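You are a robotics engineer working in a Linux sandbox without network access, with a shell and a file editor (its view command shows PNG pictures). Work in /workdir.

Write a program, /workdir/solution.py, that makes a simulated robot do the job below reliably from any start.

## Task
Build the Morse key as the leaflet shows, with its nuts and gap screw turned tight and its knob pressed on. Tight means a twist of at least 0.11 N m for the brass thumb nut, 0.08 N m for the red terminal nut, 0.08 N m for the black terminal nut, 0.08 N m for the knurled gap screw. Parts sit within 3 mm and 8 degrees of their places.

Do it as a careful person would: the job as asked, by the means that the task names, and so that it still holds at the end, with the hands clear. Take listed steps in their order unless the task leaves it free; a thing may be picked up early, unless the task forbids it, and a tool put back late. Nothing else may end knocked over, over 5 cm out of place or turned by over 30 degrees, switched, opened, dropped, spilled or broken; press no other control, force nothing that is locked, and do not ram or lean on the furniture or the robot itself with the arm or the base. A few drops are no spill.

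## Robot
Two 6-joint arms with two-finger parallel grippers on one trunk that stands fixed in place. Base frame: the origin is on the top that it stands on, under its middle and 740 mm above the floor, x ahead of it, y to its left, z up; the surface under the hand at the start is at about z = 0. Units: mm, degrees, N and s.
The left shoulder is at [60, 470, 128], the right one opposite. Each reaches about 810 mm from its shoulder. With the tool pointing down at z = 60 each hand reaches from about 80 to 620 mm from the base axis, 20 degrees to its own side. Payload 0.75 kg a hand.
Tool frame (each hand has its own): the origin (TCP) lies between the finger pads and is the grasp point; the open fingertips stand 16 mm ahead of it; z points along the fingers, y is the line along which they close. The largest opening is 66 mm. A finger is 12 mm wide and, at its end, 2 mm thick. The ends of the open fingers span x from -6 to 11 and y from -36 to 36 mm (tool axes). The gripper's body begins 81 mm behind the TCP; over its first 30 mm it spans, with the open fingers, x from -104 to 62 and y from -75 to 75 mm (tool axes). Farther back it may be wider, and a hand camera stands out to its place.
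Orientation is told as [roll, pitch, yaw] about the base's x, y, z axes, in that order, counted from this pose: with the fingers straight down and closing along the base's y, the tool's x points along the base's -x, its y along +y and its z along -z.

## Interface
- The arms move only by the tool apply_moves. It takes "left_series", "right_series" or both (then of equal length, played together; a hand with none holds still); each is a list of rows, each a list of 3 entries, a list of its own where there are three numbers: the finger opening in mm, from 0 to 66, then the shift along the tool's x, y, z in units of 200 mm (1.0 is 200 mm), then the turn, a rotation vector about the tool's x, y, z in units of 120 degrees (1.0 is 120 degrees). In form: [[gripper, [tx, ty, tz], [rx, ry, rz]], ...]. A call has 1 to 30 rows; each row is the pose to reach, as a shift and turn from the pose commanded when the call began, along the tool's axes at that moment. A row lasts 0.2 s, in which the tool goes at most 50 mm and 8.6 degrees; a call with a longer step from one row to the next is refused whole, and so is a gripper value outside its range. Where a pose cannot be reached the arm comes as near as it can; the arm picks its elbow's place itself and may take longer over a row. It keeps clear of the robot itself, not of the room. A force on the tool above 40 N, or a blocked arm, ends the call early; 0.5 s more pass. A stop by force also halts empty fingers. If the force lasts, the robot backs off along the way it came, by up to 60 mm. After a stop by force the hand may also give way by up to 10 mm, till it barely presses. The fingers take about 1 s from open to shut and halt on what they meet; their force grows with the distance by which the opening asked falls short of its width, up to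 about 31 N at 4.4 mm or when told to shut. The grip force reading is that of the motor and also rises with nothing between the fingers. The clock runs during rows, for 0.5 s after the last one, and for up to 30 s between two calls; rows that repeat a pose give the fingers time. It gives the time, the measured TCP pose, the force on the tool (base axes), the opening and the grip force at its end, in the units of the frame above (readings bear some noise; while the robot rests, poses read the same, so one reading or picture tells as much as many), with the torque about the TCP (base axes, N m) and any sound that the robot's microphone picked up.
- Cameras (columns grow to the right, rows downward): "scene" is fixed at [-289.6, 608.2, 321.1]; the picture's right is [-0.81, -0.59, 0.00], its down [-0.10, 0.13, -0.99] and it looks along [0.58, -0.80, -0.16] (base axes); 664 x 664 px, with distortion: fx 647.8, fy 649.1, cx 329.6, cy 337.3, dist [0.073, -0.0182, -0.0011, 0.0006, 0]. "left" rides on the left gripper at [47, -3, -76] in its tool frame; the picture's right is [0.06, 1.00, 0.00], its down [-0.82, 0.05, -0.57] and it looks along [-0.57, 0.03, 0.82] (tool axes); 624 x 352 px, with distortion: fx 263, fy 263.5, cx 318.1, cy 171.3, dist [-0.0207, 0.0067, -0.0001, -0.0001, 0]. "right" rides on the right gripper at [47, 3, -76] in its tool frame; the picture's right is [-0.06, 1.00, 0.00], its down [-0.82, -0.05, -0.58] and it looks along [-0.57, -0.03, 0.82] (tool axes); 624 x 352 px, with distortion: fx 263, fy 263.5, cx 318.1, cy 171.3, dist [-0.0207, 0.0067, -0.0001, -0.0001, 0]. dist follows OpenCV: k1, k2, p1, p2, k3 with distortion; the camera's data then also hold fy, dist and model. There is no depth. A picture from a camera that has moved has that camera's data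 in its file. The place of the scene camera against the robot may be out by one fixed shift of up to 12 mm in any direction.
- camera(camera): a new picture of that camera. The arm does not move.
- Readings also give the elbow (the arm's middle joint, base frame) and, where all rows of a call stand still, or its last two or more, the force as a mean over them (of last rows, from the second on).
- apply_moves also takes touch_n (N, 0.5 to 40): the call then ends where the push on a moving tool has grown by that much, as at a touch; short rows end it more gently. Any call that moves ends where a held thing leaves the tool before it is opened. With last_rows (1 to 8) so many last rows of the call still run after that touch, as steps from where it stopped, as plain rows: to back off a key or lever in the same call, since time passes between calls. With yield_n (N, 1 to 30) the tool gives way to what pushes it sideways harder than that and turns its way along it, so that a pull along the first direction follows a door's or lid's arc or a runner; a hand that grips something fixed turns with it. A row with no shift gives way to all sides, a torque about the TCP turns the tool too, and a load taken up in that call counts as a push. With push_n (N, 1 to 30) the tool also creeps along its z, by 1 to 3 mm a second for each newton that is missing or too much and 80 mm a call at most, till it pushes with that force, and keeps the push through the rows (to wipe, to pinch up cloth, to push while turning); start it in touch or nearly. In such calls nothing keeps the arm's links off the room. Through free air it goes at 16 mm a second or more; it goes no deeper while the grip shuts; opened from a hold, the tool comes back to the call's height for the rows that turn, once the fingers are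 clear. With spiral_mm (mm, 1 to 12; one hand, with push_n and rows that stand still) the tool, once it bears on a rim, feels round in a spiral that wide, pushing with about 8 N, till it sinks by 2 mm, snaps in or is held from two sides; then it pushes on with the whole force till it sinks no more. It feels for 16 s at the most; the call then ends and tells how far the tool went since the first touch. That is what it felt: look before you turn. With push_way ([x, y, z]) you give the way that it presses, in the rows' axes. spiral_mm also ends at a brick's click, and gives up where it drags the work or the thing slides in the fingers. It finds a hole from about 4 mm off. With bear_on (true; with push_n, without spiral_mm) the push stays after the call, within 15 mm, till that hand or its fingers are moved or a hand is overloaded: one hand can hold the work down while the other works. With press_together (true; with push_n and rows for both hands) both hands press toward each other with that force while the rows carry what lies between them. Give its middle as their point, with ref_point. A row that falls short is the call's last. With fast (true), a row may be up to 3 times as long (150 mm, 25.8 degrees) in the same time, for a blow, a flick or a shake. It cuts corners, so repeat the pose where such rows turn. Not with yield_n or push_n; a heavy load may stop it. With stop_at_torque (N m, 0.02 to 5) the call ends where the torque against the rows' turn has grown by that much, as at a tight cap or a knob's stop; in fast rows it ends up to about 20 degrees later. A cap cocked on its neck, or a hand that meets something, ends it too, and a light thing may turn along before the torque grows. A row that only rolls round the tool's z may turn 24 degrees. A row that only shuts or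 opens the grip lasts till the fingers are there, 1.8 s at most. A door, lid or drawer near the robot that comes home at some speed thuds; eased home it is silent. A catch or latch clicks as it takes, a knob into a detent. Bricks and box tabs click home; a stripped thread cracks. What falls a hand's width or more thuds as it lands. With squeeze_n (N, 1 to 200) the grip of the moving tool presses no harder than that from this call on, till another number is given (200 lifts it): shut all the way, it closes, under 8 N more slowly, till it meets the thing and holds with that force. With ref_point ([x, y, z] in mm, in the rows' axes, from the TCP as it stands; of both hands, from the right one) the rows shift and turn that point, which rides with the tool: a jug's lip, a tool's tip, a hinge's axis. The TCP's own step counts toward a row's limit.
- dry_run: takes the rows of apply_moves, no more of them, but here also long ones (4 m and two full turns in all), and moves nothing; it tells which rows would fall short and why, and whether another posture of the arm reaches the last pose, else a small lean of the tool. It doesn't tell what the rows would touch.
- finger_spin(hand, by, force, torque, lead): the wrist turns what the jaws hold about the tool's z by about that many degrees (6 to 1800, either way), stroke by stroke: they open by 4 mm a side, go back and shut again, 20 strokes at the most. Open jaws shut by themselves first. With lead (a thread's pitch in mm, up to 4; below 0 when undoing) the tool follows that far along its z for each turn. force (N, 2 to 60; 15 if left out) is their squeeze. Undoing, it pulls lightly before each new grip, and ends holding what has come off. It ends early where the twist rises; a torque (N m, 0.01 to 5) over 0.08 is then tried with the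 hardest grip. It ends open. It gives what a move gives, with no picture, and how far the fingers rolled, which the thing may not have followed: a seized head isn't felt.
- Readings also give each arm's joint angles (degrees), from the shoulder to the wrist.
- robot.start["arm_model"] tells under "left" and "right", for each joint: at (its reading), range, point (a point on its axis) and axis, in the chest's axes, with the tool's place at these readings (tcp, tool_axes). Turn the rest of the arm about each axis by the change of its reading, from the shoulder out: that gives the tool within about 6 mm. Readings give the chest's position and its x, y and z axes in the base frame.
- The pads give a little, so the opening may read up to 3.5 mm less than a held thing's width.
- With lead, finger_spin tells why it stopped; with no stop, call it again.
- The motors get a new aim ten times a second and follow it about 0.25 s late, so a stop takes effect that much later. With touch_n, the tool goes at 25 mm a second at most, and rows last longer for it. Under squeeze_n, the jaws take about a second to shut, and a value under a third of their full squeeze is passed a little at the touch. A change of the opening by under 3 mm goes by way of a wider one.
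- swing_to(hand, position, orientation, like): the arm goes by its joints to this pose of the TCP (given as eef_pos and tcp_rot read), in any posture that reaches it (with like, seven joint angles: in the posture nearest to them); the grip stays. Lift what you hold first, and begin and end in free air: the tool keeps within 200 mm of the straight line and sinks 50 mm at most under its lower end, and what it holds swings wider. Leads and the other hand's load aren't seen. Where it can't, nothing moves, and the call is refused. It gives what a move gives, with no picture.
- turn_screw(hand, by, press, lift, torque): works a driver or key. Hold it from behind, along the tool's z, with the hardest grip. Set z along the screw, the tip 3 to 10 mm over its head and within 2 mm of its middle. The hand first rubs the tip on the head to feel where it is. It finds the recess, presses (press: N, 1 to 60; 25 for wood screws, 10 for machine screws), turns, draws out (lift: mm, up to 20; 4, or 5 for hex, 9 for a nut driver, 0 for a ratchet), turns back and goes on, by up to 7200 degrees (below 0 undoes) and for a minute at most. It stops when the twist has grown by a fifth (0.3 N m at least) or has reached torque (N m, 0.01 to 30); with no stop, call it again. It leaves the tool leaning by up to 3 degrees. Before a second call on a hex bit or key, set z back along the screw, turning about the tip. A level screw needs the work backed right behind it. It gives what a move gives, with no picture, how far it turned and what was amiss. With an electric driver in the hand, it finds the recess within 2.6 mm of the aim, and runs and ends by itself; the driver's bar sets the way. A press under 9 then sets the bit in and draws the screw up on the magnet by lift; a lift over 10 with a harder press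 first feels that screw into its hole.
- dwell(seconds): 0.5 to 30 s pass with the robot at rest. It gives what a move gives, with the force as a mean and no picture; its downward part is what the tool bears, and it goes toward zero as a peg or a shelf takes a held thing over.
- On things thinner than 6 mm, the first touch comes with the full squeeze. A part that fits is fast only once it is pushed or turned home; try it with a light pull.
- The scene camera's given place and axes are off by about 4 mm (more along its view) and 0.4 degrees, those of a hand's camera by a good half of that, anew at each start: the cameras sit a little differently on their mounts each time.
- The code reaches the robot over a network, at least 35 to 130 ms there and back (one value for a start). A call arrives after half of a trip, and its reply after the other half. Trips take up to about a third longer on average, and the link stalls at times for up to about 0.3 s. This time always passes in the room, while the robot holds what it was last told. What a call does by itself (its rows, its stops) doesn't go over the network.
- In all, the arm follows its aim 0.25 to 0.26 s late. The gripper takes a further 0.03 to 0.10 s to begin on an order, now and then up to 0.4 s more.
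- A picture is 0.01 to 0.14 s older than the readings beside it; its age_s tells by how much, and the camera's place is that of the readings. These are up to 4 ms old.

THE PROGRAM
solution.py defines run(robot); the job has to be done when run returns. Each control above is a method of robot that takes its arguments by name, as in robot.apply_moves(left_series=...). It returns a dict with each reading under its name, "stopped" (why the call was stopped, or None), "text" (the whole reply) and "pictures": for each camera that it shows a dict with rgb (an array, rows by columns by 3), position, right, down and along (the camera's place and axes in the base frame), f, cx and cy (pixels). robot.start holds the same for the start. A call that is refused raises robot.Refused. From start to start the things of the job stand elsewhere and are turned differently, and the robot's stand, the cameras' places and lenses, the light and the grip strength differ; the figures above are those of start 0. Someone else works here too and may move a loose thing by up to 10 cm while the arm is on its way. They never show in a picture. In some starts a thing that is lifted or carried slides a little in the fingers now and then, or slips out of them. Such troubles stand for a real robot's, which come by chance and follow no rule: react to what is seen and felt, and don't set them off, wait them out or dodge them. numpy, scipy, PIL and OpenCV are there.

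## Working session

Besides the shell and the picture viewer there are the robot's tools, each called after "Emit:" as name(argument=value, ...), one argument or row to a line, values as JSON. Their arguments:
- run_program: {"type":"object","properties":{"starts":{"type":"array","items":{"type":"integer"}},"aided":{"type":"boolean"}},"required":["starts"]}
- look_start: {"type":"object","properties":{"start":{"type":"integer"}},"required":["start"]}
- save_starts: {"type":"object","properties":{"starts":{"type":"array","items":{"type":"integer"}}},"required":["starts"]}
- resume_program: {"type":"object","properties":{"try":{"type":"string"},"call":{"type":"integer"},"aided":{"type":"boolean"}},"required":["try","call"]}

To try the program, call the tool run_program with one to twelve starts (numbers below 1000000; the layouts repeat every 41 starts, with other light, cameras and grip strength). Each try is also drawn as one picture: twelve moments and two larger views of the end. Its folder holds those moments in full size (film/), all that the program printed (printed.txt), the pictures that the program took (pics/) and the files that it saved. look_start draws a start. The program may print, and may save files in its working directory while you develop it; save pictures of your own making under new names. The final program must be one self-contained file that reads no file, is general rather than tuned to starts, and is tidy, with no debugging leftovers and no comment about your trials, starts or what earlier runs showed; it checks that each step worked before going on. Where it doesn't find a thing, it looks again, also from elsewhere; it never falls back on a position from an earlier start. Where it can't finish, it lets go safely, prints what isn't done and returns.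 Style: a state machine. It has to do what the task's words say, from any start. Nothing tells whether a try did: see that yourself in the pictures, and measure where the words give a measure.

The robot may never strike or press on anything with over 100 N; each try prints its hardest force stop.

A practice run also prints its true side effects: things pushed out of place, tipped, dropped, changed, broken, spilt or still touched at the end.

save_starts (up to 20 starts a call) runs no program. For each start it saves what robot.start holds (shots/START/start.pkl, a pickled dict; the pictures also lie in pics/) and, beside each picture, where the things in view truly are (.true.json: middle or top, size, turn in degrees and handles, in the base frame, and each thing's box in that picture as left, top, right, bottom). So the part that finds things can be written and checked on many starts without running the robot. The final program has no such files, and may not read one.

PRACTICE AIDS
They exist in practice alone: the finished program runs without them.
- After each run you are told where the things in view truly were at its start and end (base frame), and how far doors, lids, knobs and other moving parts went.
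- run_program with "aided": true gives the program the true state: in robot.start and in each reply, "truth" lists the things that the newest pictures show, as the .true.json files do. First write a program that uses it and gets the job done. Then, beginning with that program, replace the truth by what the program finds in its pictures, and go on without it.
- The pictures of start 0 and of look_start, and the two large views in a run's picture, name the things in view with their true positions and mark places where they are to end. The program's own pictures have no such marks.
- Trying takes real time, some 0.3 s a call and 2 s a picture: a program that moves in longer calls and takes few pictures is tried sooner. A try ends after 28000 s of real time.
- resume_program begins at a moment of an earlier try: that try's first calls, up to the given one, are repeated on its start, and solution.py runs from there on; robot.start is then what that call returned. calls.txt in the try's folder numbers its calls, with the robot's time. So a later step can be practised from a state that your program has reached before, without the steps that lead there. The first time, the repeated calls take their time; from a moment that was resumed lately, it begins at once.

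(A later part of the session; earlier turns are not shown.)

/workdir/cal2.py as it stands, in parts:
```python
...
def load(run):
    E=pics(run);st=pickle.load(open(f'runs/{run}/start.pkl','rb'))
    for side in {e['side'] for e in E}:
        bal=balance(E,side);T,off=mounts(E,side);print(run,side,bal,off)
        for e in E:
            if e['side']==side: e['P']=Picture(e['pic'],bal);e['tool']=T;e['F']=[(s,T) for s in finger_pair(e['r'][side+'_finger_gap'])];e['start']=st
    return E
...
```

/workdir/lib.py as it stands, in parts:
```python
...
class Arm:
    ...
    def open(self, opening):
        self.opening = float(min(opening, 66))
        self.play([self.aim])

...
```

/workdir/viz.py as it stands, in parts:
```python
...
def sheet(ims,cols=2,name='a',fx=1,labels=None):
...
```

Emit:
run_program(
  starts=[207,209,210,212,213,214,215,216],
)

```text
start 207: the program ran to its end; ended at 1426 s after 994 calls; force stops 0; side effects: none; picture: runs/034_start207/film.png
truly, at the start (base frame, mm): contact stud middle [525.0, -52.0, 16.0], turned -177.0 degrees; coil spring middle [368.0, 182.0, 16.0], turned -97.0 degrees; key lever middle [484.0, -64.0, 32.0], turned -90.0 degrees; bearing bridge middle [419.0, 126.0, 22.0], turned -90.0 degrees; finger disc middle [444.0, -239.0, 21.0], turned -90.0 degrees; brass thumb nut middle [346.0, 128.0, 16.0], turned 100.0 degrees; brass thumb nut middle [216.0, 126.0, 16.0], turned -37.0 degrees; knurled gap screw middle [395.0, -246.0, 25.0], turned -108.0 degrees; key knob middle [306.0, -318.0, 23.0], turned -86.0 degrees; red terminal nut middle [66.0, -259.0, 9.0], turned -74.0 degrees; black terminal nut middle [486.0, -170.0, 18.0], turned -169.0 degrees; key base middle [349.0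, -60.0, 43.0], turned -90.0 degrees; green work board middle [374.0, -64.0, 14.0], turned -90.0 degrees; green t-shirt middle [328.0, -518.0, 42.0]; morse key leaflet middle [658.0, -94.0, 133.0], turned -90.0 degrees; orange t-shirt middle [278.0, 398.0, 51.0]
truly, at the end (base frame, mm): key lever middle [349.0, -69.0, 58.0], turned -91.0 degrees; bearing bridge middle [349.0, -45.0, 60.0], turned 0.0 degrees; finger disc middle [347.0, -130.0, 57.0], turned 163.0 degrees; brass thumb nut middle [321.0, -45.0, 70.0], turned 59.0 degrees; brass thumb nut middle [377.0, -44.0, 70.0], turned -94.0 degrees; knurled gap screw middle [350.0, -8.0, 55.0], turned 161.0 degrees; key knob middle [348.0, -130.0, 73.0], turned 0.0 degrees; red terminal nut middle [316.0, 23.0, 46.0], turned -120.0 degrees; black terminal nut middle [380.0, 24.0, 46.0], turned -141.0 degrees; orange t-shirt middle [278.0, 398.0, 51.0]; green t-shirt middle [328.0, -518.0, 42.0]; folded blue t-shirt middle [583.0, 387.0, 29.0], turned -89.0 degrees; key base middle [349.0, -60.0, 43.0], turned -90.0 degrees; green work board middle [374.0, -64.0, 14.0], turned -90.0 degrees; morse key leaflet middle [658.0, -94.0, 133.0], turned -90.0 degrees
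coil spring: done
contact stud: it didn't go in
contact stud: it didn't go in
contact stud: done
lever: done
bridge: done
brass thumb nut: done
brass thumb nut: done
gap screw: done
finger disc: done
knob: done
black terminal nut: done
red terminal nut: done
The Morse key is built.

start 209: the program ran to its end; ended at 1553 s after 1033 calls; force stops 0; side effects: none; picture: runs/034_start209/film.png
truly, at the start (base frame, mm): contact stud middle [370.0, 133.0, 16.0], turned 123.0 degrees; coil spring middle [164.0, -35.0, 7.0], turned -58.0 degrees; key lever middle [484.0, -64.0, 32.0], turned -90.0 degrees; bearing bridge middle [419.0, 126.0, 22.0], turned -90.0 degrees; finger disc middle [444.0, -239.0, 21.0], turned -90.0 degrees; brass thumb nut middle [183.0, -207.0, 7.0], turned 167.0 degrees; brass thumb nut middle [432.0, 64.0, 16.0], turned -90.0 degrees; knurled gap screw middle [262.0, -366.0, 16.0], turned -58.0 degrees; key knob middle [260.0, -121.0, 23.0], turned -169.0 degrees; red terminal nut middle [169.0, 77.0, 9.0], turned 43.0 degrees; key base middle [349.0, -60.0, 43.0], turned -90.0 degrees; green work board middle [374.0, -64.0, 14.0], turned -90.0 degrees; morse key leaflet middle [651.0, -56.0, 133.0], turned -90.0 degrees; orange t-shirt middle [278.0, 398.0, 51.0]; green t-shirt middle [329.0, -518.0, 42.0]; folded blue t-shirt middle [582.0, 387.0, 29.0], turned -89.0 degrees
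truly, at the end (base frame, mm): contact stud middle [350.0, -117.0, 38.0], turned -71.0 degrees; coil spring middle [350.0, -85.0, 38.0], turned 141.0 degrees; key lever middle [350.0, -70.0, 58.0], turned -92.0 degrees; bearing bridge middle [351.0, -44.0, 60.0], turned 0.0 degrees; finger disc middle [348.0, -131.0, 57.0], turned 163.0 degrees; brass thumb nut middle [378.0, -45.0, 70.0], turned 166.0 degrees; brass thumb nut middle [322.0, -45.0, 70.0], turned -131.0 degrees; knurled gap screw middle [351.0, -9.0, 55.0], turned 44.0 degrees; key knob middle [348.0, -131.0, 73.0], turned -83.0 degrees; red terminal nut middle [318.0, 23.0, 46.0], turned -32.0 degrees; black terminal nut middle [382.0, 23.0, 46.0], turned -83.0 degrees; orange t-shirt middle [278.0, 398.0, 51.0]; green t-shirt middle [329.0, -518.0, 42.0]; key base middle [350.0, -61.0, 43.0], turned -90.0 degrees; green work board middle [375.0, -65.0, 14.0], turned -90.0 degrees
coil spring: done
contact stud: done
lever: done
bridge: done
brass thumb nut: a move ended early (stopped in row 3 (right hand): the held thing left the tool; the commanded pose is now the measured one)
brass thumb nut: done
brass thumb nut: done
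gap screw: it didn't stay in its place
gap screw: not at the place where it was seen
gap screw: it is gone
gap screw: a move ended early (stopped in row 6 (right hand): the held thing left the tool; the commanded pose is now the measured one)
gap screw: it has left the fingers
gap screw: not at the place where it was seen
gap screw: not at the place where it was seen
gap screw: done
finger disc: done
knob: done
black terminal nut: done
red terminal nut: done
The Morse key is built.

start 210: the program ran to its end; ended at 2200 s after 1447 calls; force stops 0; side effects: none; picture: runs/034_start210/film.png
truly, at the start (base frame, mm): contact stud middle [377.0, 165.0, 16.0], turned -88.0 degrees; coil spring middle [263.0, 200.0, 16.0], turned 41.0 degrees; key lever middle [484.0, -64.0, 32.0], turned -90.0 degrees; bearing bridge middle [419.0, 126.0, 22.0], turned -90.0 degrees; finger disc middle [444.0, -239.0, 21.0], turned -90.0 degrees; brass thumb nut middle [138.0, -174.0, 7.0], turned -25.0 degrees; brass thumb nut middle [271.0, 163.0, 16.0], turned 60.0 degrees; knurled gap screw middle [204.0, -315.0, 16.0], turned -58.0 degrees; key knob middle [372.0, -353.0, 23.0], turned 90.0 degrees; red terminal nut middle [384.0, -211.0, 18.0], turned 110.0 degrees; black terminal nut middle [256.0, -339.0, 18.0], turned 55.0 degrees; key base middle [349.0, -60.0, 43.0], turned -90.0 degrees; green work board middle [374.0, -64.0, 14.0], turned -90.0 degrees; green t-shirt middle [328.0, -518.0, 42.0]; morse key leaflet middle [662.0, -148.0, 133.0], turned -92.0 degrees; orange t-shirt middle [278.0, 398.0, 51.0]
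truly, at the end (base frame, mm): key lever middle [350.0, -69.0, 58.0], turned -91.0 degrees; bearing bridge middle [350.0, -44.0, 60.0], turned -1.0 degrees; finger disc middle [348.0, -130.0, 57.0], turned 160.0 degrees; brass thumb nut middle [378.0, -44.0, 70.0], turned -147.0 degrees; brass thumb nut middle [322.0, -44.0, 70.0], turned 151.0 degrees; knurled gap screw middle [351.0, -8.0, 55.0], turned 0.0 degrees; key knob middle [348.0, -130.0, 73.0], turned 177.0 degrees; red terminal nut middle [318.0, 24.0, 46.0], turned 66.0 degrees; black terminal nut middle [381.0, 24.0, 46.0], turned -39.0 degrees; orange t-shirt middle [278.0, 398.0, 51.0]; green t-shirt middle [328.0, -518.0, 42.0]; folded blue t-shirt middle [583.0, 387.0, 29.0], turned -89.0 degrees; folded blue t-shirt middle [588.0, 393.0, 10.0], turned -91.0 degrees; key base middle [350.0, -60.0, 43.0], turned -90.0 degrees; green work board middle [375.0, -64.0, 14.0], turned -90.0 degrees; morse key leaflet middle [662.0, -148.0, 133.0], turned -92.0 degrees
coil spring: it is gone
coil spring: not at the place where it was seen
coil spring: done
contact stud: it didn't go in
contact stud: it didn't go in
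contact stud: it didn't go in
contact stud: it didn't go in
contact stud: it didn't go in
contact stud: it didn't go in
contact stud: done
lever: done
bridge: done
brass thumb nut: not at the place where it was seen
brass thumb nut: not at the place where it was seen
brass thumb nut: done
brass thumb nut: not at the place where it was seen
brass thumb nut: not at the place where it was seen
brass thumb nut: not at the place where it was seen
brass thumb nut: not at the place where it was seen
brass thumb nut: not at the place where it was seen
brass thumb nut: not at the place where it was seen
brass thumb nut: not at the place where it was seen
brass thumb nut: not at the place where it was seen
brass thumb nut: not at the place where it was seen
brass thumb nut: not at the place where it was seen
brass thumb nut: done
gap screw: done
finger disc: done
knob: done
black terminal nut: done
red terminal nut: done
The Morse key is built.

start 212: the program ran to its end; ended at 2191 s after 1273 calls; force stops 5, the hardest at 46 N; side effects: none; picture: runs/034_start212/film.png
truly, at the start (base frame, mm): contact stud middle [522.0, -99.0, 16.0], turned -109.0 degrees; coil spring middle [375.0, 123.0, 16.0], turned -112.0 degrees; key lever middle [484.0, -64.0, 32.0], turned -90.0 degrees; bearing bridge middle [419.0, 126.0, 22.0], turned -90.0 degrees; finger disc middle [444.0, -239.0, 21.0], turned -90.0 degrees; brass thumb nut middle [375.0, 81.0, 16.0], turned -105.0 degrees; brass thumb nut middle [146.0, 30.0, 7.0], turned 17.0 degrees; knurled gap screw middle [203.0, -210.0, 16.0], turned 153.0 degrees; key knob middle [470.0, -317.0, 23.0], turned -88.0 degrees; red terminal nut middle [154.0, -118.0, 9.0], turned 150.0 degrees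; black terminal nut middle [230.0, -92.0, 18.0], turned 169.0 degrees; key base middle [349.0, -60.0, 43.0], turned -90.0 degrees; green work board middle [374.0, -64.0, 14.0], turned -90.0 degrees; green t-shirt middle [329.0, -518.0, 42.0]; morse key leaflet middle [649.0, -26.0, 133.0], turned -89.0 degrees
truly, at the end (base frame, mm): contact stud middle [348.0, -111.0, 38.0], turned -26.0 degrees; coil spring middle [346.0, -79.0, 38.0], turned -106.0 degrees; key lever middle [345.0, -64.0, 58.0], turned -85.0 degrees; bearing bridge middle [344.0, -38.0, 60.0], turned 4.0 degrees; finger disc middle [445.0, -237.0, 21.0], turned -90.0 degrees; brass thumb nut middle [315.0, -41.0, 70.0], turned -122.0 degrees; brass thumb nut middle [371.0, -37.0, 70.0], turned -20.0 degrees; knurled gap screw middle [265.0, -84.0, 18.0], turned 120.0 degrees; key knob middle [471.0, -315.0, 23.0], turned -88.0 degrees; red terminal nut middle [154.0, -118.0, 9.0], turned 150.0 degrees; black terminal nut middle [227.0, -87.0, 18.0], turned 166.0 degrees; orange t-shirt middle [278.0, 398.0, 51.0]; green t-shirt middle [329.0, -518.0, 42.0]; folded blue t-shirt middle [582.0, 387.0, 29.0], turned -89.0 degrees; folded blue t-shirt middle [588.0, 394.0, 10.0], turned -91.0 degrees; key base middle [344.0, -55.0, 43.0], turned -86.0 degrees
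: done
brass thumb nut: done
gap screw: it didn't stay in its place
gap screw: not at the place where it was seen
gap screw: the fingers didn't close on it
gap screw: not at the place where it was seen
gap screw: not at the place where it was seen
gap screw: not at the place where it was seen
gap screw: not at the place where it was seen
gap screw: not at the place where it was seen
gap screw: it is gone
gap screw: the fingers didn't close on it
gap screw: it is gone
gap screw: it is gone
gap screw: it is gone
gap screw: it is gone
gap screw: a move ended early (out of reach)
gap screw: it is gone
gap screw: it is gone
gap screw: a move ended early (out of reach)
gap screw: it is gone
gap screw: not at the place where it was seen
gap screw: the fingers didn't close on it
gap screw: the fingers didn't close on it
gap screw: not at the place where it was seen
gap screw: the fingers didn't close on it
gap screw: the fingers didn't close on it
gap screw: the fingers didn't close on it
gap screw: not at the place where it was seen
gap screw: the fingers didn't close on it
gap screw: it is gone
gap screw: it is gone
gap screw: it is gone
gap screw: not at the place where it was seen
gap screw: not at the place where it was seen
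gap screw: a move ended early (stopped in row 2 (right hand): the force on the tool passed its limit at 40 N (the readings are from after the stop); the commanded pose is now the measured one)
gap screw: a move ended early (stopped in row 1 (right hand): the force on the tool passed its limit at 45 N (the readings are from after the stop); the commanded pose is now the measured one)
gap screw: a move ended early (stopped in row 1 (right hand): the force on the tool passed its limit at 40 N (the readings are from after the stop); the commanded pose is now the measured one)
gap screw: a move ended early (stopped in row 2 (right hand): the force on the tool passed its limit at 41 N (the readings are from after the stop); the commanded pose is now the measured one)
gap screw: the fingers didn't close on it
gap screw: it is gone
gap screw: a move ended early (stopped in row 1 (right hand): the force on the tool passed its limit at 46 N (the readings are from after the stop); the commanded pose is now the measured one)
gap screw: the fingers didn't close on it
gap screw: the fingers didn't close on it
gap screw: it is gone
gap screw: not at the place where it was seen
Not done: gap screw, finger disc, knob, black terminal nut, red terminal nut

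start 213: the program ran to its end; ended at 1390 s after 934 calls; force stops 0; side effects: none; picture: runs/034_start213/film.png
truly, at the start (base frame, mm): contact stud middle [252.0, -85.0, 16.0], turned -2.0 degrees; coil spring middle [228.0, 110.0, 16.0], turned 21.0 degrees; key lever middle [484.0, -64.0, 32.0], turned -90.0 degrees; bearing bridge middle [419.0, 126.0, 22.0], turned -90.0 degrees; finger disc middle [444.0, -239.0, 21.0], turned -90.0 degrees; brass thumb nut middle [460.0, 208.0, 16.0], turned -88.0 degrees; brass thumb nut middle [128.0, 8.0, 7.0], turned -79.0 degrees; knurled gap screw middle [396.0, -288.0, 25.0], turned 164.0 degrees; key knob middle [140.0, -54.0, 14.0], turned -119.0 degrees; red terminal nut middle [361.0, -235.0, 18.0], turned 92.0 degrees; black terminal nut middle [234.0, -122.0, 18.0], turned 127.0 degrees; key base middle [349.0, -60.0, 43.0], turned -90.0 degrees; green work board middle [374.0, -64.0, 14.0], turned -90.0 degrees; orange t-shirt middle [278.0, 398.0, 51.0]; green t-shirt middle [329.0, -518.0, 42.0]; morse key leaflet middle [665.0, -24.0, 133.0], turned -88.0 degrees
truly, at the end (base frame, mm): coil spring middle [351.0, -87.0, 38.0], turned 5.0 degrees; key lever middle [350.0, -73.0, 58.0], turned -90.0 degrees; bearing bridge middle [351.0, -48.0, 60.0], turned 0.0 degrees; finger disc middle [350.0, -133.0, 57.0], turned 135.0 degrees; brass thumb nut middle [322.0, -48.0, 70.0], turned -150.0 degrees; brass thumb nut middle [378.0, -47.0, 70.0], turned 123.0 degrees; knurled gap screw middle [350.0, -12.0, 55.0], turned 56.0 degrees; key knob middle [350.0, -134.0, 73.0], turned 90.0 degrees; red terminal nut middle [317.0, 20.0, 46.0], turned 66.0 degrees; black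 terminal nut middle [381.0, 21.0, 46.0], turned 63.0 degrees; orange t-shirt middle [278.0, 398.0, 51.0]; green t-shirt middle [329.0, -518.0, 42.0]; folded blue t-shirt middle [582.0, 387.0, 29.0], turned -89.0 degrees; folded blue t-shirt middle [588.0, 394.0, 10.0], turned -91.0 degrees; key base middle [350.0, -64.0, 43.0], turned -89.0 degrees; green work board middle [375.0, -64.0, 14.0], turned -90.0 degrees
coil spring: done
contact stud: done
lever: done
bridge: done
brass thumb nut: done
brass thumb nut: it isn't between the fingers
brass thumb nut: done
gap screw: it is gone
gap screw: not at the place where it was seen
gap screw: it is gone
gap screw: done
finger disc: done
knob: done
black terminal nut: done
red terminal nut: done
The Morse key is built.

start 214: the program ran to its end; ended at 2255 s after 1310 calls; force stops 0; side effects: none; picture: runs/034_start214/film.png
truly, at the start (base frame, mm): contact stud middle [487.0, 183.0, 16.0], turned 57.0 degrees; coil spring middle [465.0, 148.0, 16.0], turned -150.0 degrees; key lever middle [484.0, -64.0, 32.0], turned -90.0 degrees; bearing bridge middle [419.0, 126.0, 22.0], turned -90.0 degrees; finger disc middle [444.0, -239.0, 21.0], turned -90.0 degrees; brass thumb nut middle [477.0, 93.0, 16.0], turned 165.0 degrees; brass thumb nut middle [505.0, 46.0, 16.0], turned -62.0 degrees; knurled gap screw middle [520.0, -263.0, 25.0], turned 28.0 degrees; key knob middle [235.0, -147.0, 23.0], turned 77.0 degrees; red terminal nut middle [234.0, 39.0, 18.0], turned 13.0 degrees; black terminal nut middle [178.0, 31.0, 9.0], turned -39.0 degrees; key base middle [349.0, -60.0, 43.0], turned -90.0 degrees; green work board middle [374.0, -64.0, 14.0], turned -90.0 degrees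; orange t-shirt middle [278.0, 398.0, 51.0]; morse key leaflet middle [669.0, -17.0, 133.0], turned -91.0 degrees; green t-shirt middle [328.0, -518.0, 42.0]
truly, at the end (base frame, mm): contact stud middle [350.0, -116.0, 38.0], turned -170.0 degrees; coil spring middle [350.0, -84.0, 38.0], turned 129.0 degrees; key lever middle [349.0, -69.0, 58.0], turned -90.0 degrees; bearing bridge middle [349.0, -44.0, 60.0], turned 1.0 degrees; finger disc middle [444.0, -239.0, 21.0], turned -90.0 degrees; brass thumb nut middle [321.0, -44.0, 70.0], turned 108.0 degrees; brass thumb nut middle [377.0, -44.0, 70.0], turned -78.0 degrees; knurled gap screw middle [350.0, -18.0, 64.0], turned 91.0 degrees; key knob middle [265.0, -90.0, 23.0], turned 69.0 degrees; black terminal nut middle [178.0, 31.0, 9.0], turned -39.0 degrees; orange t-shirt middle [278.0, 397.0, 51.0]; green t-shirt middle [326.0, -521.0, 40.0]; folded blue t-shirt middle [583.0, 387.0, 29.0], turned -89.0 degrees; folded blue t-shirt middle [588.0, 393.0, 10.0], turned -91.0 degrees; key base middle [349.0, -60.0, 43.0], turned -90.0 degrees; green work board middle [374.0, -64.0, 14.0], turned -90.0 degrees
coil spring: done
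contact stud: done
lever: done
bridge: done
brass thumb nut: done
brass thumb nut: done
gap screw: it didn't stay in its place
gap screw: not at the place where it was seen
gap screw: not at the place where it was seen
gap screw: the fingers didn't close on it
gap screw: not at the place where it was seen
gap screw: the fingers didn't close on it
gap screw: a move ended early (stopped in row 22 (right hand): the arm was blocked; the commanded pose is now the measured one)
gap screw: it is gone
gap screw: the fingers didn't close on it
gap screw: not at the place where it was seen
gap screw: the fingers didn't close on it
gap screw: not at the place where it was seen
gap screw: not at the place where it was seen
gap screw: not at the place where it was seen
gap screw: it is gone
gap screw: the fingers didn't close on it
gap screw: not at the place where it was seen
gap screw: the fingers didn't close on it
gap screw: not at the place where it was seen
gap screw: not at the place where it was seen
gap screw: it is gone
gap screw: the fingers didn't close on it
gap screw: the fingers didn't close on it
gap screw: it is gone
gap screw: the fingers didn't close on it
gap screw: not at the place where it was seen
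gap screw: the fingers didn't close on it
gap screw: the fingers didn't close on it
gap screw: not at the place where it was seen
gap screw: the fingers didn't close on it
gap screw: not at the place where it was seen
gap screw: the fingers didn't close on it
gap screw: not at the place where it was seen
gap screw: not at the place where it was seen
gap screw: not at the place where it was seen
gap screw: the fingers didn't close on it
gap screw: the fingers didn't close on it
gap screw: the fingers didn't close on it
gap screw: not at the place where it was seen
gap screw: not at the place where it was seen
Not done: gap screw, finger disc, knob, black terminal nut, red terminal nut

start 215: the program ran to its end; ended at 2386 s after 1347 calls; force stops 0; side effects: none; picture: runs/034_start215/film.png
truly, at the start (base frame, mm): contact stud middle [348.0, 194.0, 16.0], turned -178.0 degrees; coil spring middle [416.0, -160.0, 16.0], turned -76.0 degrees; key lever middle [484.0, -64.0, 32.0], turned -90.0 degrees; bearing bridge middle [419.0, 126.0, 22.0], turned -90.0 degrees; finger disc middle [444.0, -239.0, 21.0], turned -90.0 degrees; brass thumb nut middle [262.0, 186.0, 16.0], turned -9.0 degrees; brass thumb nut middle [58.0, 75.0, 7.0], turned -34.0 degrees; knurled gap screw middle [179.0, -252.0, 16.0], turned -178.0 degrees; key knob middle [463.0, -310.0, 23.0], turned -75.0 degrees; red terminal nut middle [215.0, -200.0, 18.0], turned -122.0 degrees; black terminal nut middle [289.0, -334.0, 18.0], turned 32.0 degrees; key base middle [349.0, -60.0, 43.0], turned -90.0 degrees; green work board middle [374.0, -64.0, 14.0], turned -90.0 degrees; green t-shirt middle [329.0, -518.0, 42.0]; orange t-shirt middle [278.0, 398.0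, 51.0]; morse key leaflet middle [663.0, -93.0, 133.0], turned -92.0 degrees
truly, at the end (base frame, mm): coil spring middle [349.0, -84.0, 38.0], turned 130.0 degrees; key lever middle [349.0, -69.0, 58.0], turned -90.0 degrees; bearing bridge middle [349.0, -43.0, 60.0], turned 0.0 degrees; finger disc middle [444.0, -239.0, 21.0], turned -90.0 degrees; brass thumb nut middle [321.0, -44.0, 70.0], turned -26.0 degrees; brass thumb nut middle [377.0, -44.0, 70.0], turned 26.0 degrees; knurled gap screw middle [346.0, -18.0, 65.0], turned 171.0 degrees; key knob middle [463.0, -310.0, 23.0], turned -75.0 degrees; red terminal nut middle [215.0, -200.0, 18.0], turned -122.0 degrees; black terminal nut middle [289.0, -334.0, 18.0], turned 32.0 degrees; orange t-shirt middle [278.0, 398.0, 51.0]; green t-shirt middle [329.0, -518.0, 42.0]; folded blue t-shirt middle [582.0, 387.0, 29.0], turned -89.0 degrees; folded blue t-shirt middle [588.0, 394.0, 10.0], turned -91.0 degrees; key base middle [349.0, -60.0, 43.0], turned -90.0 degrees; green work board middle [374.0, -64.0, 14.0], turned -90.0 degrees
coil spring: it is gone
coil spring: not at the place where it was seen
coil spring: the base isn't where it was
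coil spring: done
contact stud: done
lever: done
bridge: done
brass thumb nut: done
brass thumb nut: done
gap screw: it didn't stay in its place
gap screw: not at the place where it was seen
gap screw: not at the place where it was seen
gap screw: the fingers didn't close on it
gap screw: the fingers didn't close on it
gap screw: the fingers didn't close on it
gap screw: the fingers didn't close on it
gap screw: the fingers didn't close on it
gap screw: not at the place where it was seen
gap screw: the fingers didn't close on it
gap screw: not at the place where it was seen
gap screw: not at the place where it was seen
gap screw: not at the place where it was seen
gap screw: it is gone
gap screw: not at the place where it was seen
gap screw: not at the place where it was seen
gap screw: not at the place where it was seen
gap screw: not at the place where it was seen
gap screw: the fingers didn't close on it
gap screw: the fingers didn't close on it
gap screw: not at the place where it was seen
gap screw: the fingers didn't close on it
gap screw: the fingers didn't close on it
gap screw: the fingers didn't close on it
gap screw: the fingers didn't close on it
gap screw: not at the place where it was seen
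gap screw: not at the place where it was seen
gap screw: the fingers didn't close on it
gap screw: the fingers didn't close on it
gap screw: not at the place where it was seen
gap screw: the fingers didn't close on it
gap screw: not at the place where it was seen
gap screw: the fingers didn't close on it
gap screw: not at the place where it was seen
gap screw: it is gone
Not done: gap screw, finger disc, knob, black terminal nut, red terminal nut

start 216: the program ran to its end; ended at 1498 s after 1039 calls; force stops 0; side effects: none; picture: runs/034_start216/film.png
truly, at the start (base frame, mm): contact stud middle [235.0, -73.0, 16.0], turned 11.0 degrees; coil spring middle [543.0, -32.0, 7.0], turned 155.0 degrees; key lever middle [484.0, -64.0, 32.0], turned -90.0 degrees; bearing bridge middle [419.0, 126.0, 22.0], turned -90.0 degrees; finger disc middle [444.0, -239.0, 21.0], turned -90.0 degrees; brass thumb nut middle [171.0, -196.0, 7.0], turned -69.0 degrees; brass thumb nut middle [427.0, -13.0, 16.0], turned 63.0 degrees; knurled gap screw middle [269.0, 116.0, 25.0], turned 40.0 degrees; key knob middle [373.0, -229.0, 23.0], turned 17.0 degrees; red terminal nut middle [137.0, 1.0, 9.0], turned -124.0 degrees; black terminal nut middle [240.0, -174.0, 18.0], turned 135.0 degrees; key base middle [349.0, -60.0, 43.0], turned -90.0 degrees; green work board middle [374.0, -64.0, 14.0], turned -90.0 degrees; green t-shirt middle [329.0, -518.0, 42.0]; morse key leaflet middle [666.0, -94.0, 133.0], turned -90.0 degrees; orange t-shirt middle [278.0, 398.0, 51.0]
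truly, at the end (base frame, mm): key lever middle [349.0, -69.0, 58.0], turned -91.0 degrees; bearing bridge middle [349.0, -44.0, 60.0], turned -179.0 degrees; finger disc middle [348.0, -130.0, 57.0], turned 143.0 degrees; brass thumb nut middle [321.0, -45.0, 70.0], turned 17.0 degrees; brass thumb nut middle [377.0, -44.0, 70.0], turned 58.0 degrees; knurled gap screw middle [350.0, -8.0, 55.0], turned 25.0 degrees; key knob middle [348.0, -130.0, 73.0], turned -30.0 degrees; red terminal nut middle [316.0, 23.0, 46.0], turned 163.0 degrees; black terminal nut middle [380.0, 24.0, 46.0], turned 81.0 degrees; orange t-shirt middle [278.0, 398.0, 51.0]; green t-shirt middle [329.0, -518.0, 42.0]; folded blue t-shirt middle [582.0, 387.0, 29.0], turned -89.0 degrees; folded blue t-shirt middle [588.0, 394.0, 10.0], turned -91.0 degrees; key base middle [349.0, -60.0, 43.0], turned -89.0 degrees; green work board middle [375.0, -64.0, 14.0], turned -90.0 degrees; morse key leaflet middle [666.0, -94.0, 133.0], turned -90.0 degrees
coil spring: not at the place where it was seen
coil spring: not at the place where it was seen
coil spring: done
contact stud: done
lever: done
bridge: a move ended early (stopped in row 3 (left hand): the held thing left the tool; the commanded pose is now the measured one)
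bridge: it has left the fingers
bridge: done
brass thumb nut: done
brass thumb nut: done
gap screw: done
finger disc: done
knob: done
black terminal nut: done
red terminal nut: done
The Morse key is built.
```

```bash
cd /workdir; ls runs/034_start215 runs/034_start215/pics | head -30; ls runs/034_start215/pics | wc -l; cat runs/034_start215/pics/$(ls runs/034_start215/pics | grep json | sed -n 20p) | cut -c1-600; head -30 runs/034_start215/printed.txt; cat viz.py | head -40
```

```text
runs/034_start215:
calls.txt
film
film.png
pics
printed.txt
solution.py

runs/034_start215/pics:
000_left.json
000_left.png
000_right.json
000_right.png
000_scene.json
000_scene.png
004_right.json
004_right.png
006_right.json
006_right.png
008_right.json
008_right.png
010_right.json
010_right.png
013_right.json
013_right.png
015_right.json
015_right.png
017_right.json
017_right.png
021_left.json
598
{"position": [333.2, -20.0, 209.1], "right": [0.9154, 0.4025, -0.003], "down": [0.3164, -0.715, 0.6234], "along": [0.2487, -0.5716, -0.7819], "f": 263.0, "cx": 318.1, "cy": 171.3, "fy": 263.5, "dist": [-0.0207, 0.0067, -0.0001, -0.0001, 0], "model": "radial", "age_s": 0.033}
coil spring: it is gone
coil spring: not at the place where it was seen
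coil spring: the base isn't where it was
coil spring: done
contact stud: done
lever: done
bridge: done
brass thumb nut: done
brass thumb nut: done
gap screw: it didn't stay in its place
gap screw: not at the place where it was seen
gap screw: not at the place where it was seen
gap screw: the fingers didn't close on it
gap screw: the fingers didn't close on it
gap screw: the fingers didn't close on it
gap screw: the fingers didn't close on it
gap screw: the fingers didn't close on it
gap screw: not at the place where it was seen
gap screw: the fingers didn't close on it
gap screw: not at the place where it was seen
gap screw: not at the place where it was seen
gap screw: not at the place where it was seen
gap screw: it is gone
gap screw: not at the place where it was seen
gap screw: not at the place where it was seen
gap screw: not at the place where it was seen
gap screw: not at the place where it was seen
gap screw: the fingers didn't close on it
gap screw: the fingers didn't close on it
gap screw: not at the place where it was seen
import cv2,pickle,numpy as np
def pics(run): return [e for e in pickle.load(open(f'/workdir/runs/{run}/log.pkl','rb')) if e['kind']=='pic']
def sheet(ims,cols=2,name='a',fx=1,labels=None):
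    ims=[np.ascontiguousarray(i) for i in ims]
    if fx!=1: ims=[cv2.resize(i,None,fx=fx,fy=fx,interpolation=cv2.INTER_CUBIC if fx>1 else cv2.INTER_AREA) for i in ims]
    else: ims=[i.copy() for i in ims]
    if labels is not None:
        for i,l in zip(ims,labels): cv2.putText(i,str(l),(4,14),0,.5,(255,255,0),1,cv2.LINE_AA)
    h=max(i.shape[0] for i in ims);w=max(i.shape[1] for i in ims)
    ims=[np.pad(i,((0,h-i.shape[0]),(0,w-i.shape[1]),(0,0))) for i in ims]
    while len(ims)%cols: ims.append(ims[0]*0)
    cv2.imwrite(f'/workdir/pics/{name}.png',np.vstack([np.hstack(ims[i:i+cols]) for i in range(0,len(ims),cols)])[...,::-1])
```

```bash
cd /workdir; for r in runs/030_start*; do echo $r; grep -A40 "gap screw: INSERT" $r/log.txt | grep -v "base q\|lever q" | awk '/TIGHTEN/{exit} {print}' | tail -9 | sed -E 's/  +/ /g; s/ d \[[^]]*\]//' | cut -c1-150; done 2>&1 | head -100
```

```text
runs/030_start100
 [471] seen s17 q0.40 c [351.1 -6.9 77.8] tilt 2 key [-51.7 -1.3 53.1] true [348.0, -8.0, 77.0] z0 60.0 tilt 1 yaw 111.0
 [471] seen s21 q0.43 c [351. -6.9 78.4] tilt 3 key [-51.4 -1.4 53.7] true [348.0, -8.0, 77.0] z0 60.0 tilt 1 yaw 111.0
 [478] settle x7 miss [-0.6 -0.5 3.6] P-5 lead -10 tilt 1.4 r62
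 [480] bear_down x2 miss [-0.1 1. 3. ] P-1 lead -8 tilt 1.7 r62
 [487] bear_down x7 miss [ 0.3 -1.4 2.1] P6 lead 0 tilt 1.1 r64
 push -2 z 78.4 P-6 lead -12 tilt 1.1
[490] t=715 gap screw: CHECK
 [491] seen s5 q0.32 c [353.5 -6.8 60.3] tilt 0 key [-52.4 1.2 35.5] true [350.0, -8.0, 59.0] z0 43.0 tilt 0 yaw 109.0
 [491] seen s10 q0.42 c [353.5 -8.2 61.2] tilt 6 key [-49.3 1.4 36.6] true [350.0, -8.0, 59.0] z0 43.0 tilt 0 yaw 109.0
runs/030_start108
runs/030_start119
 [660] seen s20 q0.42 c [352.2 -5.7 77.3] tilt 2 key [-52.4 0.5 52.5] true [350.0, -7.0, 76.0] z0 59.0 tilt 1 yaw -126.0
 [660] seen s22 q0.45 c [352.1 -5.9 77.5] tilt 3 key [-51.9 0.4 52.7] true [350.0, -7.0, 76.0] z0 59.0 tilt 1 yaw -126.0
 [662] settle x2 miss [-0.1 0.3 0.8] P-2 lead -8 tilt 2.1 r60
 [666] bear_down x4 miss [1. 1. 4.9] P-5 lead -7 tilt 2.2 r61
 [671] bear_down x5 miss [ 1.2 -1.1 1.9] P4 lead -0 tilt 1.6 r62
 push -2 z 79.3 P-6 lead -11 tilt 1.7
[674] t=1018 gap screw: CHECK
 [675] seen s13 q0.45 c [350.9 -6.7 61.6] tilt 1 key [-51.8 -0.9 36.9] true [348.0, -8.0, 59.0] z0 43.0 tilt 0 yaw -127.0
 [675] seen s17 q0.52 c [350.5 -5.4 64.6] tilt 3 key [-53.8 -2. 39.9] true [348.0, -8.0, 59.0] z0 43.0 tilt 0 yaw -127.0
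runs/030_start83
 [442] seen s14 q0.36 c [358. -11.3 78.2] tilt 1 key [-52.4 0.8 53.4] true [350.0, -7.0, 77.0] z0 61.0 tilt 1 yaw 49.0
 [442] seen s15 q0.37 c [358. -11.1 78.8] tilt 2 key [-52.5 0.8 54. ] true [350.0, -7.0, 77.0] z0 61.0 tilt 1 yaw 49.0
 [449] settle x7 miss [-0.4 0.7 4.8] P-1 lead -9 tilt 1.2 r63
 [449] bear_down x0 miss [-0.4 0.7 1.8] P-1 lead -9 tilt 1.2 r63
 [455] bear_down x6 miss [ 0.2 -1. 3. ] P5 lead -5 tilt 0.6 r65
 push -2 z 75.7 P-3 lead -12 tilt 0.5
[458] t=672 gap screw: CHECK
 [459] seen s8 q0.37 c [358.3 -12.1 60.5] tilt 1 key [-52. 1. 35.7] true [349.0, -8.0, 59.0] z0 43.0 tilt 0 yaw 48.0
 [459] seen s12 q0.45 c [357.8 -13. 61.6] tilt 6 key [-49.8 -0. 36.9] true [349.0, -8.0, 59.0] z0 43.0 tilt 0 yaw 48.0
runs/030_start84
 [707] seen s22 q0.42 c [350.9 -9.9 78.8] tilt 1 key [-52.3 0.5 54.1] true [350.0, -7.0, 78.0] z0 61.0 tilt 1 yaw 161.0
 [707] seen s22 q0.43 c [350.9 -10.1 78.8] tilt 2 key [-52. 0.5 54. ] true [350.0, -7.0, 78.0] z0 61.0 tilt 1 yaw 161.0
 [709] settle x2 miss [-0.5 -0.1 -1.1] P-0 lead -5 tilt 1.2 r54
 [711] bear_down x2 miss [0.6 0.8 3.3] P-6 lead -8 tilt 1.7 r54
 [717] bear_down x6 miss [ 0.1 -1.5 2.6] P6 lead -3 tilt 1.0 r56
 push -2 z 78.5 P-1 lead -8 tilt 1.1
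[720] t=1073 gap screw: CHECK
 [721] seen s21 q0.52 c [350.9 -10. 62. ] tilt 2 key [-52. 0.5 37.2] true [350.0, -8.0, 59.0] z0 43.0 tilt 0 yaw 161.0
 [721] seen s24 q0.58 c [350.9 -10. 63.2] tilt 3 key [-51.8 0.5 38.4] true [350.0, -8.0, 59.0] z0 43.0 tilt 0 yaw 161.0
runs/030_start92
 [515] seen s19 q0.42 c [348. -3.6 78.3] tilt 2 key [-52.7 0.7 53.5] true [348.0, -6.0, 77.0] z0 61.0 tilt 0 yaw -103.0
 [515] seen s21 q0.44 c [347.9 -4. 78. ] tilt 3 key [-52.1 0.6 53.2] true [348.0, -6.0, 77.0] z0 61.0 tilt 0 yaw -103.0
 [521] settle x6 miss [-0.2 -0.2 1.8] P-5 lead -9 tilt 1.5 r59
 [524] bear_down x3 miss [0.8 0.9 2.5] P-1 lead -6 tilt 1.7 r60
 [530] bear_down x6 miss [ 0.9 -1.1 2.5] P-2 lead 0 tilt 1.1 r62
 push -2 z 78.2 P-6 lead -12 tilt 1.1
[533] t=765 gap screw: CHECK
 [534] seen s15 q0.48 c [347.6 -4.7 62.3] tilt 1 key [-51.9 0.3 37.5] true [347.0, -7.0, 59.0] z0 43.0 tilt 0 yaw -103.0
 [534] seen s19 q0.54 c [347.4 -4.2 64.3] tilt 2 key [-52.3 -0.2 39.6] true [347.0, -7.0, 59.0] z0 43.0 tilt 0 yaw -103.0
runs/030_start95
 [572] seen s23 q0.42 c [346.2 -8. 78.8] tilt 2 key [-53. 0.5 54.1] true [350.0, -6.0, 78.0] z0 62.0 tilt 0 yaw 173.0
 [572] seen s24 q0.43 c [346.2 -8. 79.1] tilt 2 key [-53. 0.5 54.4] true [350.0, -6.0, 78.0] z0 62.0 tilt 0 yaw 173.0
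 [573] settle x1 miss [-0.2 -0.2 -0.8] P-1 lead -6 tilt 1.5 r54
 [576] bear_down x3 miss [-0.5 0.2 3.1] P-1 lead -8 tilt 1.4 r55
 [581] bear_down x5 miss [ 0.4 -0.8 1.9] P2 lead -4 tilt 1.3 r57
 push -2 z 77.9 P-1 lead -10 tilt 1.2
[584] t=866 gap screw: CHECK
 [585] seen s24 q0.60 c [346.6 -8.8 61.6] tilt 2 key [-52.3 0.7 36.8] true [350.0, -8.0, 59.0] z0 43.0 tilt 0 yaw 175.0
 [585] seen s26 q0.63 c [346.8 -8.8 62.5] tilt 3 key [-51.9 1. 37.8] true [350.0, -8.0, 59.0] z0 43.0 tilt 0 yaw 175.0
runs/030_start98
 [479] seen s9 q0.32 c [345.6 -9.2 78.8] tilt 1 key [-51.8 0.3 54.1] true [349.0, -8.0, 78.0] z0 62.0 tilt 2 yaw -50.0
 [479] seen s10 q0.32 c [345.6 -9.2 78.9] tilt 1 key [-51.9 0.3 54.2] true [349.0, -8.0, 78.0] z0 62.0 tilt 2 yaw -50.0
 [486] settle x7 miss [-0.6 -0.1 2.8] P1 lead -7 tilt 0.8 r57
 [488] bear_down x2 miss [-1.1 -0.5 1.5] P-0 lead -5 tilt 0.7 r57
 [493] bear_down x5 miss [-0. -1.2 2.6] P0 lead -3 tilt 0.7 r59
 push -2 z 77.8 P-1 lead -10 tilt 0.8
[496] t=724 gap screw: CHECK
 [497] seen s13 q0.43 c [345.3 -9. 61.8] tilt 2 key [-52.1 -0.1 37. ] true [349.0, -8.0, 59.0] z0 43.0 tilt 0 yaw -48.0
 [497] seen s17 q0.48 c [344.9 -8.6 63.7] tilt 3 key [-52.3 -1. 39. ] true [349.0, -8.0, 59.0] z0 43.0 tilt 0 yaw -48.0
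```

```bash
cd /workdir; cat > ps.py <<'EOF'
"ps.py RUN FROM TO [cols] [fx] : sheet of raw pictures"
import sys,glob,cv2,viz,os
run,a,b=sys.argv[1],int(sys.argv[2]),int(sys.argv[3])
F=sorted((int(f.split('/')[-1].split('_')[0]),f) for f in glob.glob(f'/workdir/runs/{run}/pics/*.png'));F=[(n,f) for n,f in F if a<=n<=b]
box=eval(os.environ.get('B','0,0,624,352'))
viz.sheet([cv2.imread(f)[box[1]:box[3],box[0]:box[2],::-1] for n,f in F],int(sys.argv[4]) if len(sys.argv)>4 else 6,fx=float(sys.argv[5]) if len(sys.argv)>5 else .4,labels=[f.split('/')[-1][:-4] for n,f in F]);print(len(F))
EOF
python3 ps.py 034_start215 420 760 7 0.36; sed -n '400,760p' runs/034_start215/calls.txt | grep -c camera
```

```text
56
61
```

View /workdir/pics/a.png

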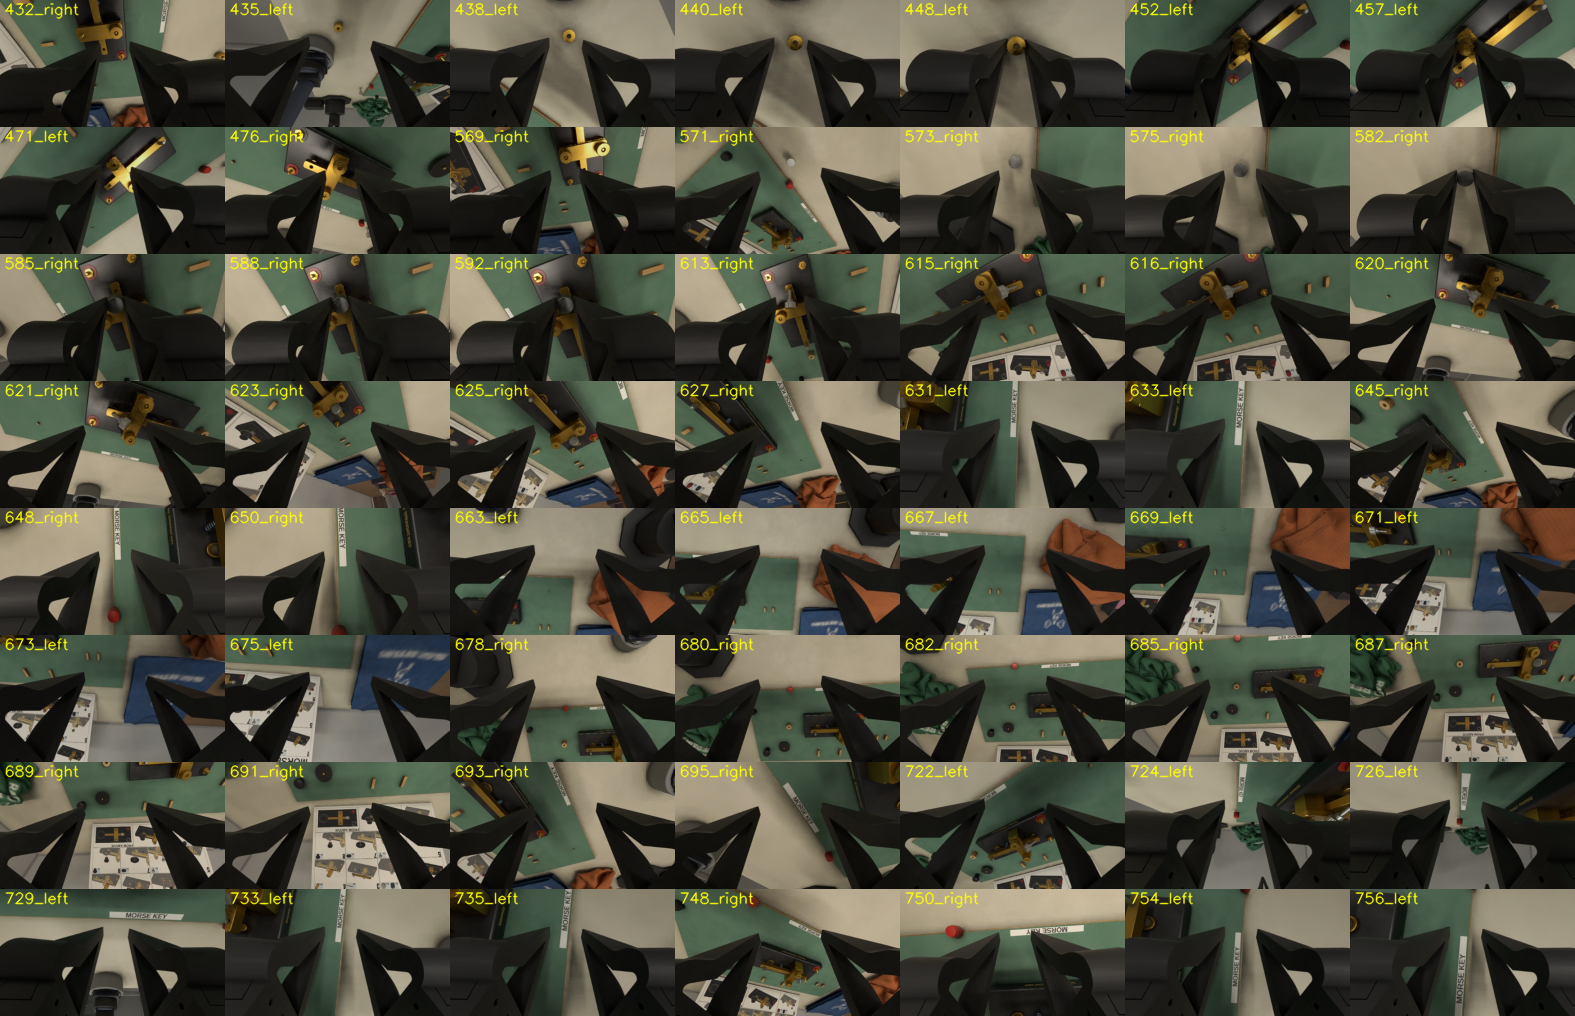

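```bash
cd /workdir; B=230,60,410,230 python3 ps.py 034_start215 582 620 4 2.2; sed -n '583,616p' runs/034_start215/calls.txt | tr '\n' ';'
```

```text
8
583 942.7 s camera;584 945.2 s apply_moves;585 946.1 s apply_moves;586 946.9 s apply_moves;587 947.7 s apply_moves;588 948.6 s apply_moves;589 951.0 s apply_moves;590 952.4 s apply_moves;591 954.7 s apply_moves;592 959.8 s apply_moves;593 963.4 s apply_moves;594 963.5 s camera;595 971.0 s apply_moves;596 972.0 s apply_moves;597 972.1 s camera;598 974.9 s apply_moves;599 975.0 s camera;600 977.3 s apply_moves;601 978.2 s apply_moves;602 979.2 s apply_moves;603 980.0 s apply_moves;604 980.9 s apply_moves;605 981.7 s apply_moves;606 982.7 s apply_moves;607 985.1 s apply_moves;608 986.3 s apply_moves;609 988.4 s apply_moves;610 993.2 s apply_moves;611 995.7 s apply_moves;612 995.8 s camera;613 997.3 s apply_moves;614 997.4 s camera;615 998.9 s apply_moves;616 999.0 s camera;
```

View /workdir/pics/a.png

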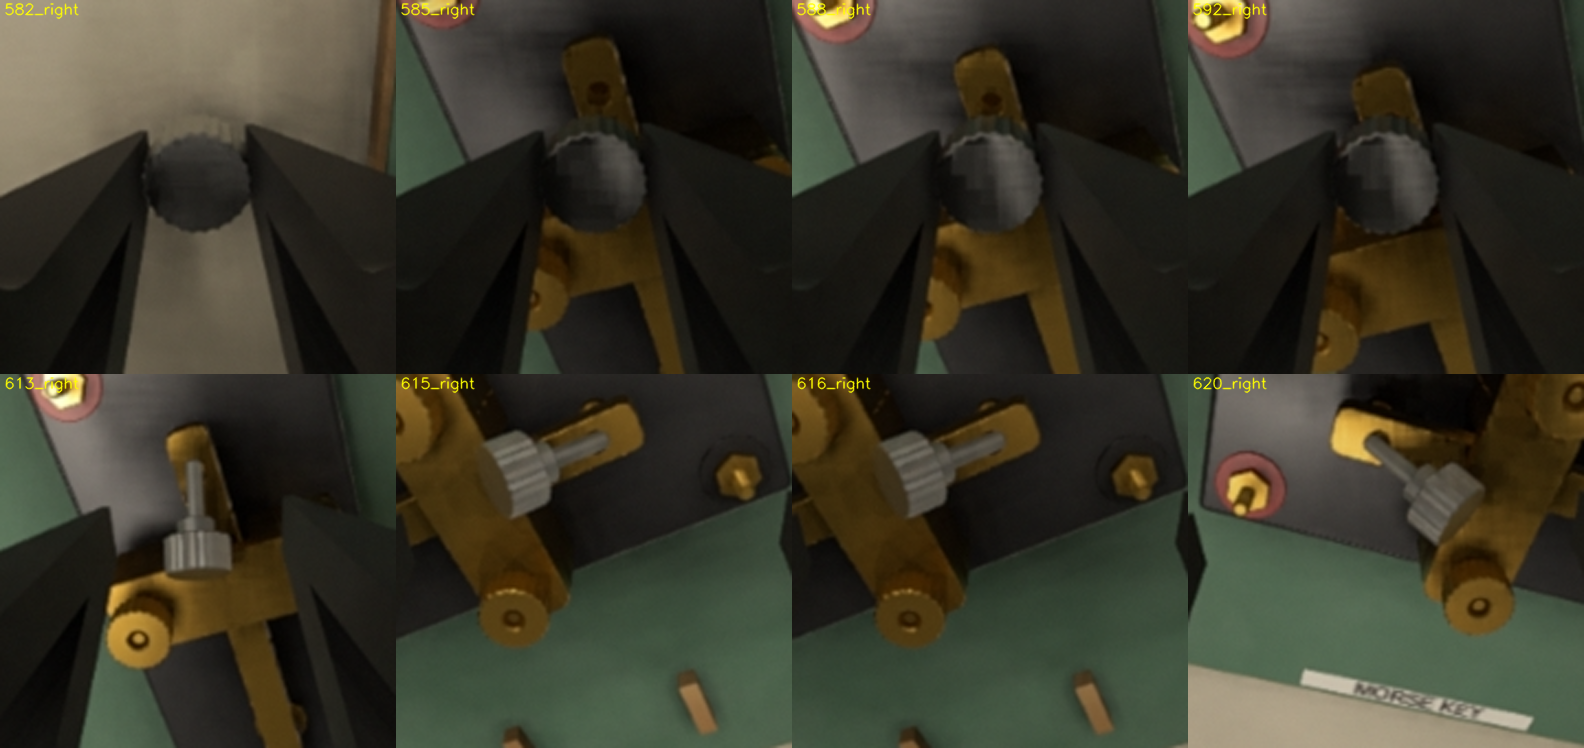

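```bash
cd /workdir; cat > pc.py <<'EOF'
"pc.py RUN PICFROM PICTO: calls between pictures"
import sys,glob
run,a,b=sys.argv[1],int(sys.argv[2]),int(sys.argv[3])
F=sorted(int(f.split('/')[-1].split('_')[0]) for f in glob.glob(f'/workdir/runs/{run}/pics/*.png'));F=[n for n in F if n]
L=[l.split() for l in open(f'/workdir/runs/{run}/calls.txt')];k=0;out=[];last=0;cur=0
for l in L:
    if len(l)<4: continue
    t=float(l[1])
    if l[3]=='camera': cur=F[k];k+=1
    if a<=cur<=b: out.append(f'\n[pic {cur} call {l[0]}]' if l[3]=='camera' else f'{t-last:.1f}'+('' if l[3]=='apply_moves' else l[3]))
    last=t
print(' '.join(out))
EOF
python3 pc.py 034_start215 582 613; for s in 212 214 209; do python3 ps.py 034_start$s 0 0 >/dev/null; done; python3 - <<'EOF'
import glob,json,numpy as np
for s in (207,209,210,212,213,214,215,216):
    F=sorted((int(f.split('/')[-1].split('_')[0]),f) for f in glob.glob(f'/workdir/runs/034_start{s}/pics/*.json'))
    out=[]
    for n,f in F:
        j=json.load(open(f));p=np.array(j['position']);a=np.array(j['along'])
        q=p+a*(p[2]-70)/-a[2] if a[2]<-.1 else p
        if abs(q[0]-349)<20 and abs(q[1]+8)<20 and p[2]<200 and n>350: out.append(f'{n}{f.split("_")[-1][0]}')
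    print(s,' '.join(out[:24]))
EOF
```

```text
[pic 582 call 534] 2.3 3.5 
[pic 585 call 537] 2.2 
[pic 588 call 539] 1.4 0.9 0.8 
[pic 592 call 543] 1.3 0.8 0.8 0.9 0.8 0.9 0.9 0.8 0.9 2.6 1.1 2.6 2.7 0.9 2.6 2.6 0.9 1.0 1.2 2.1 
[pic 613 call 564] 4.6
207 1053l
209 575r 577r 586r 659l 664l 879r 882l 1092l
210 1512l
212 1058r
213 530r 532r 534r 762l 993l
214 
215 
216 1014l 1098l
```

```bash
cd /workdir; for s in 212 214 209; do python3 ps.py 034_start$s 430 680 8 0.31; mv pics/a.png pics/s$s.png; done; python3 - <<'EOF'
import cv2,numpy as np
I=[cv2.imread(f'/workdir/pics/s{s}.png') for s in (212,214,209)]
cv2.imwrite('/workdir/pics/a.png',np.vstack([i[:440] for i in I]))
EOF
```

```text
58
43
36
```

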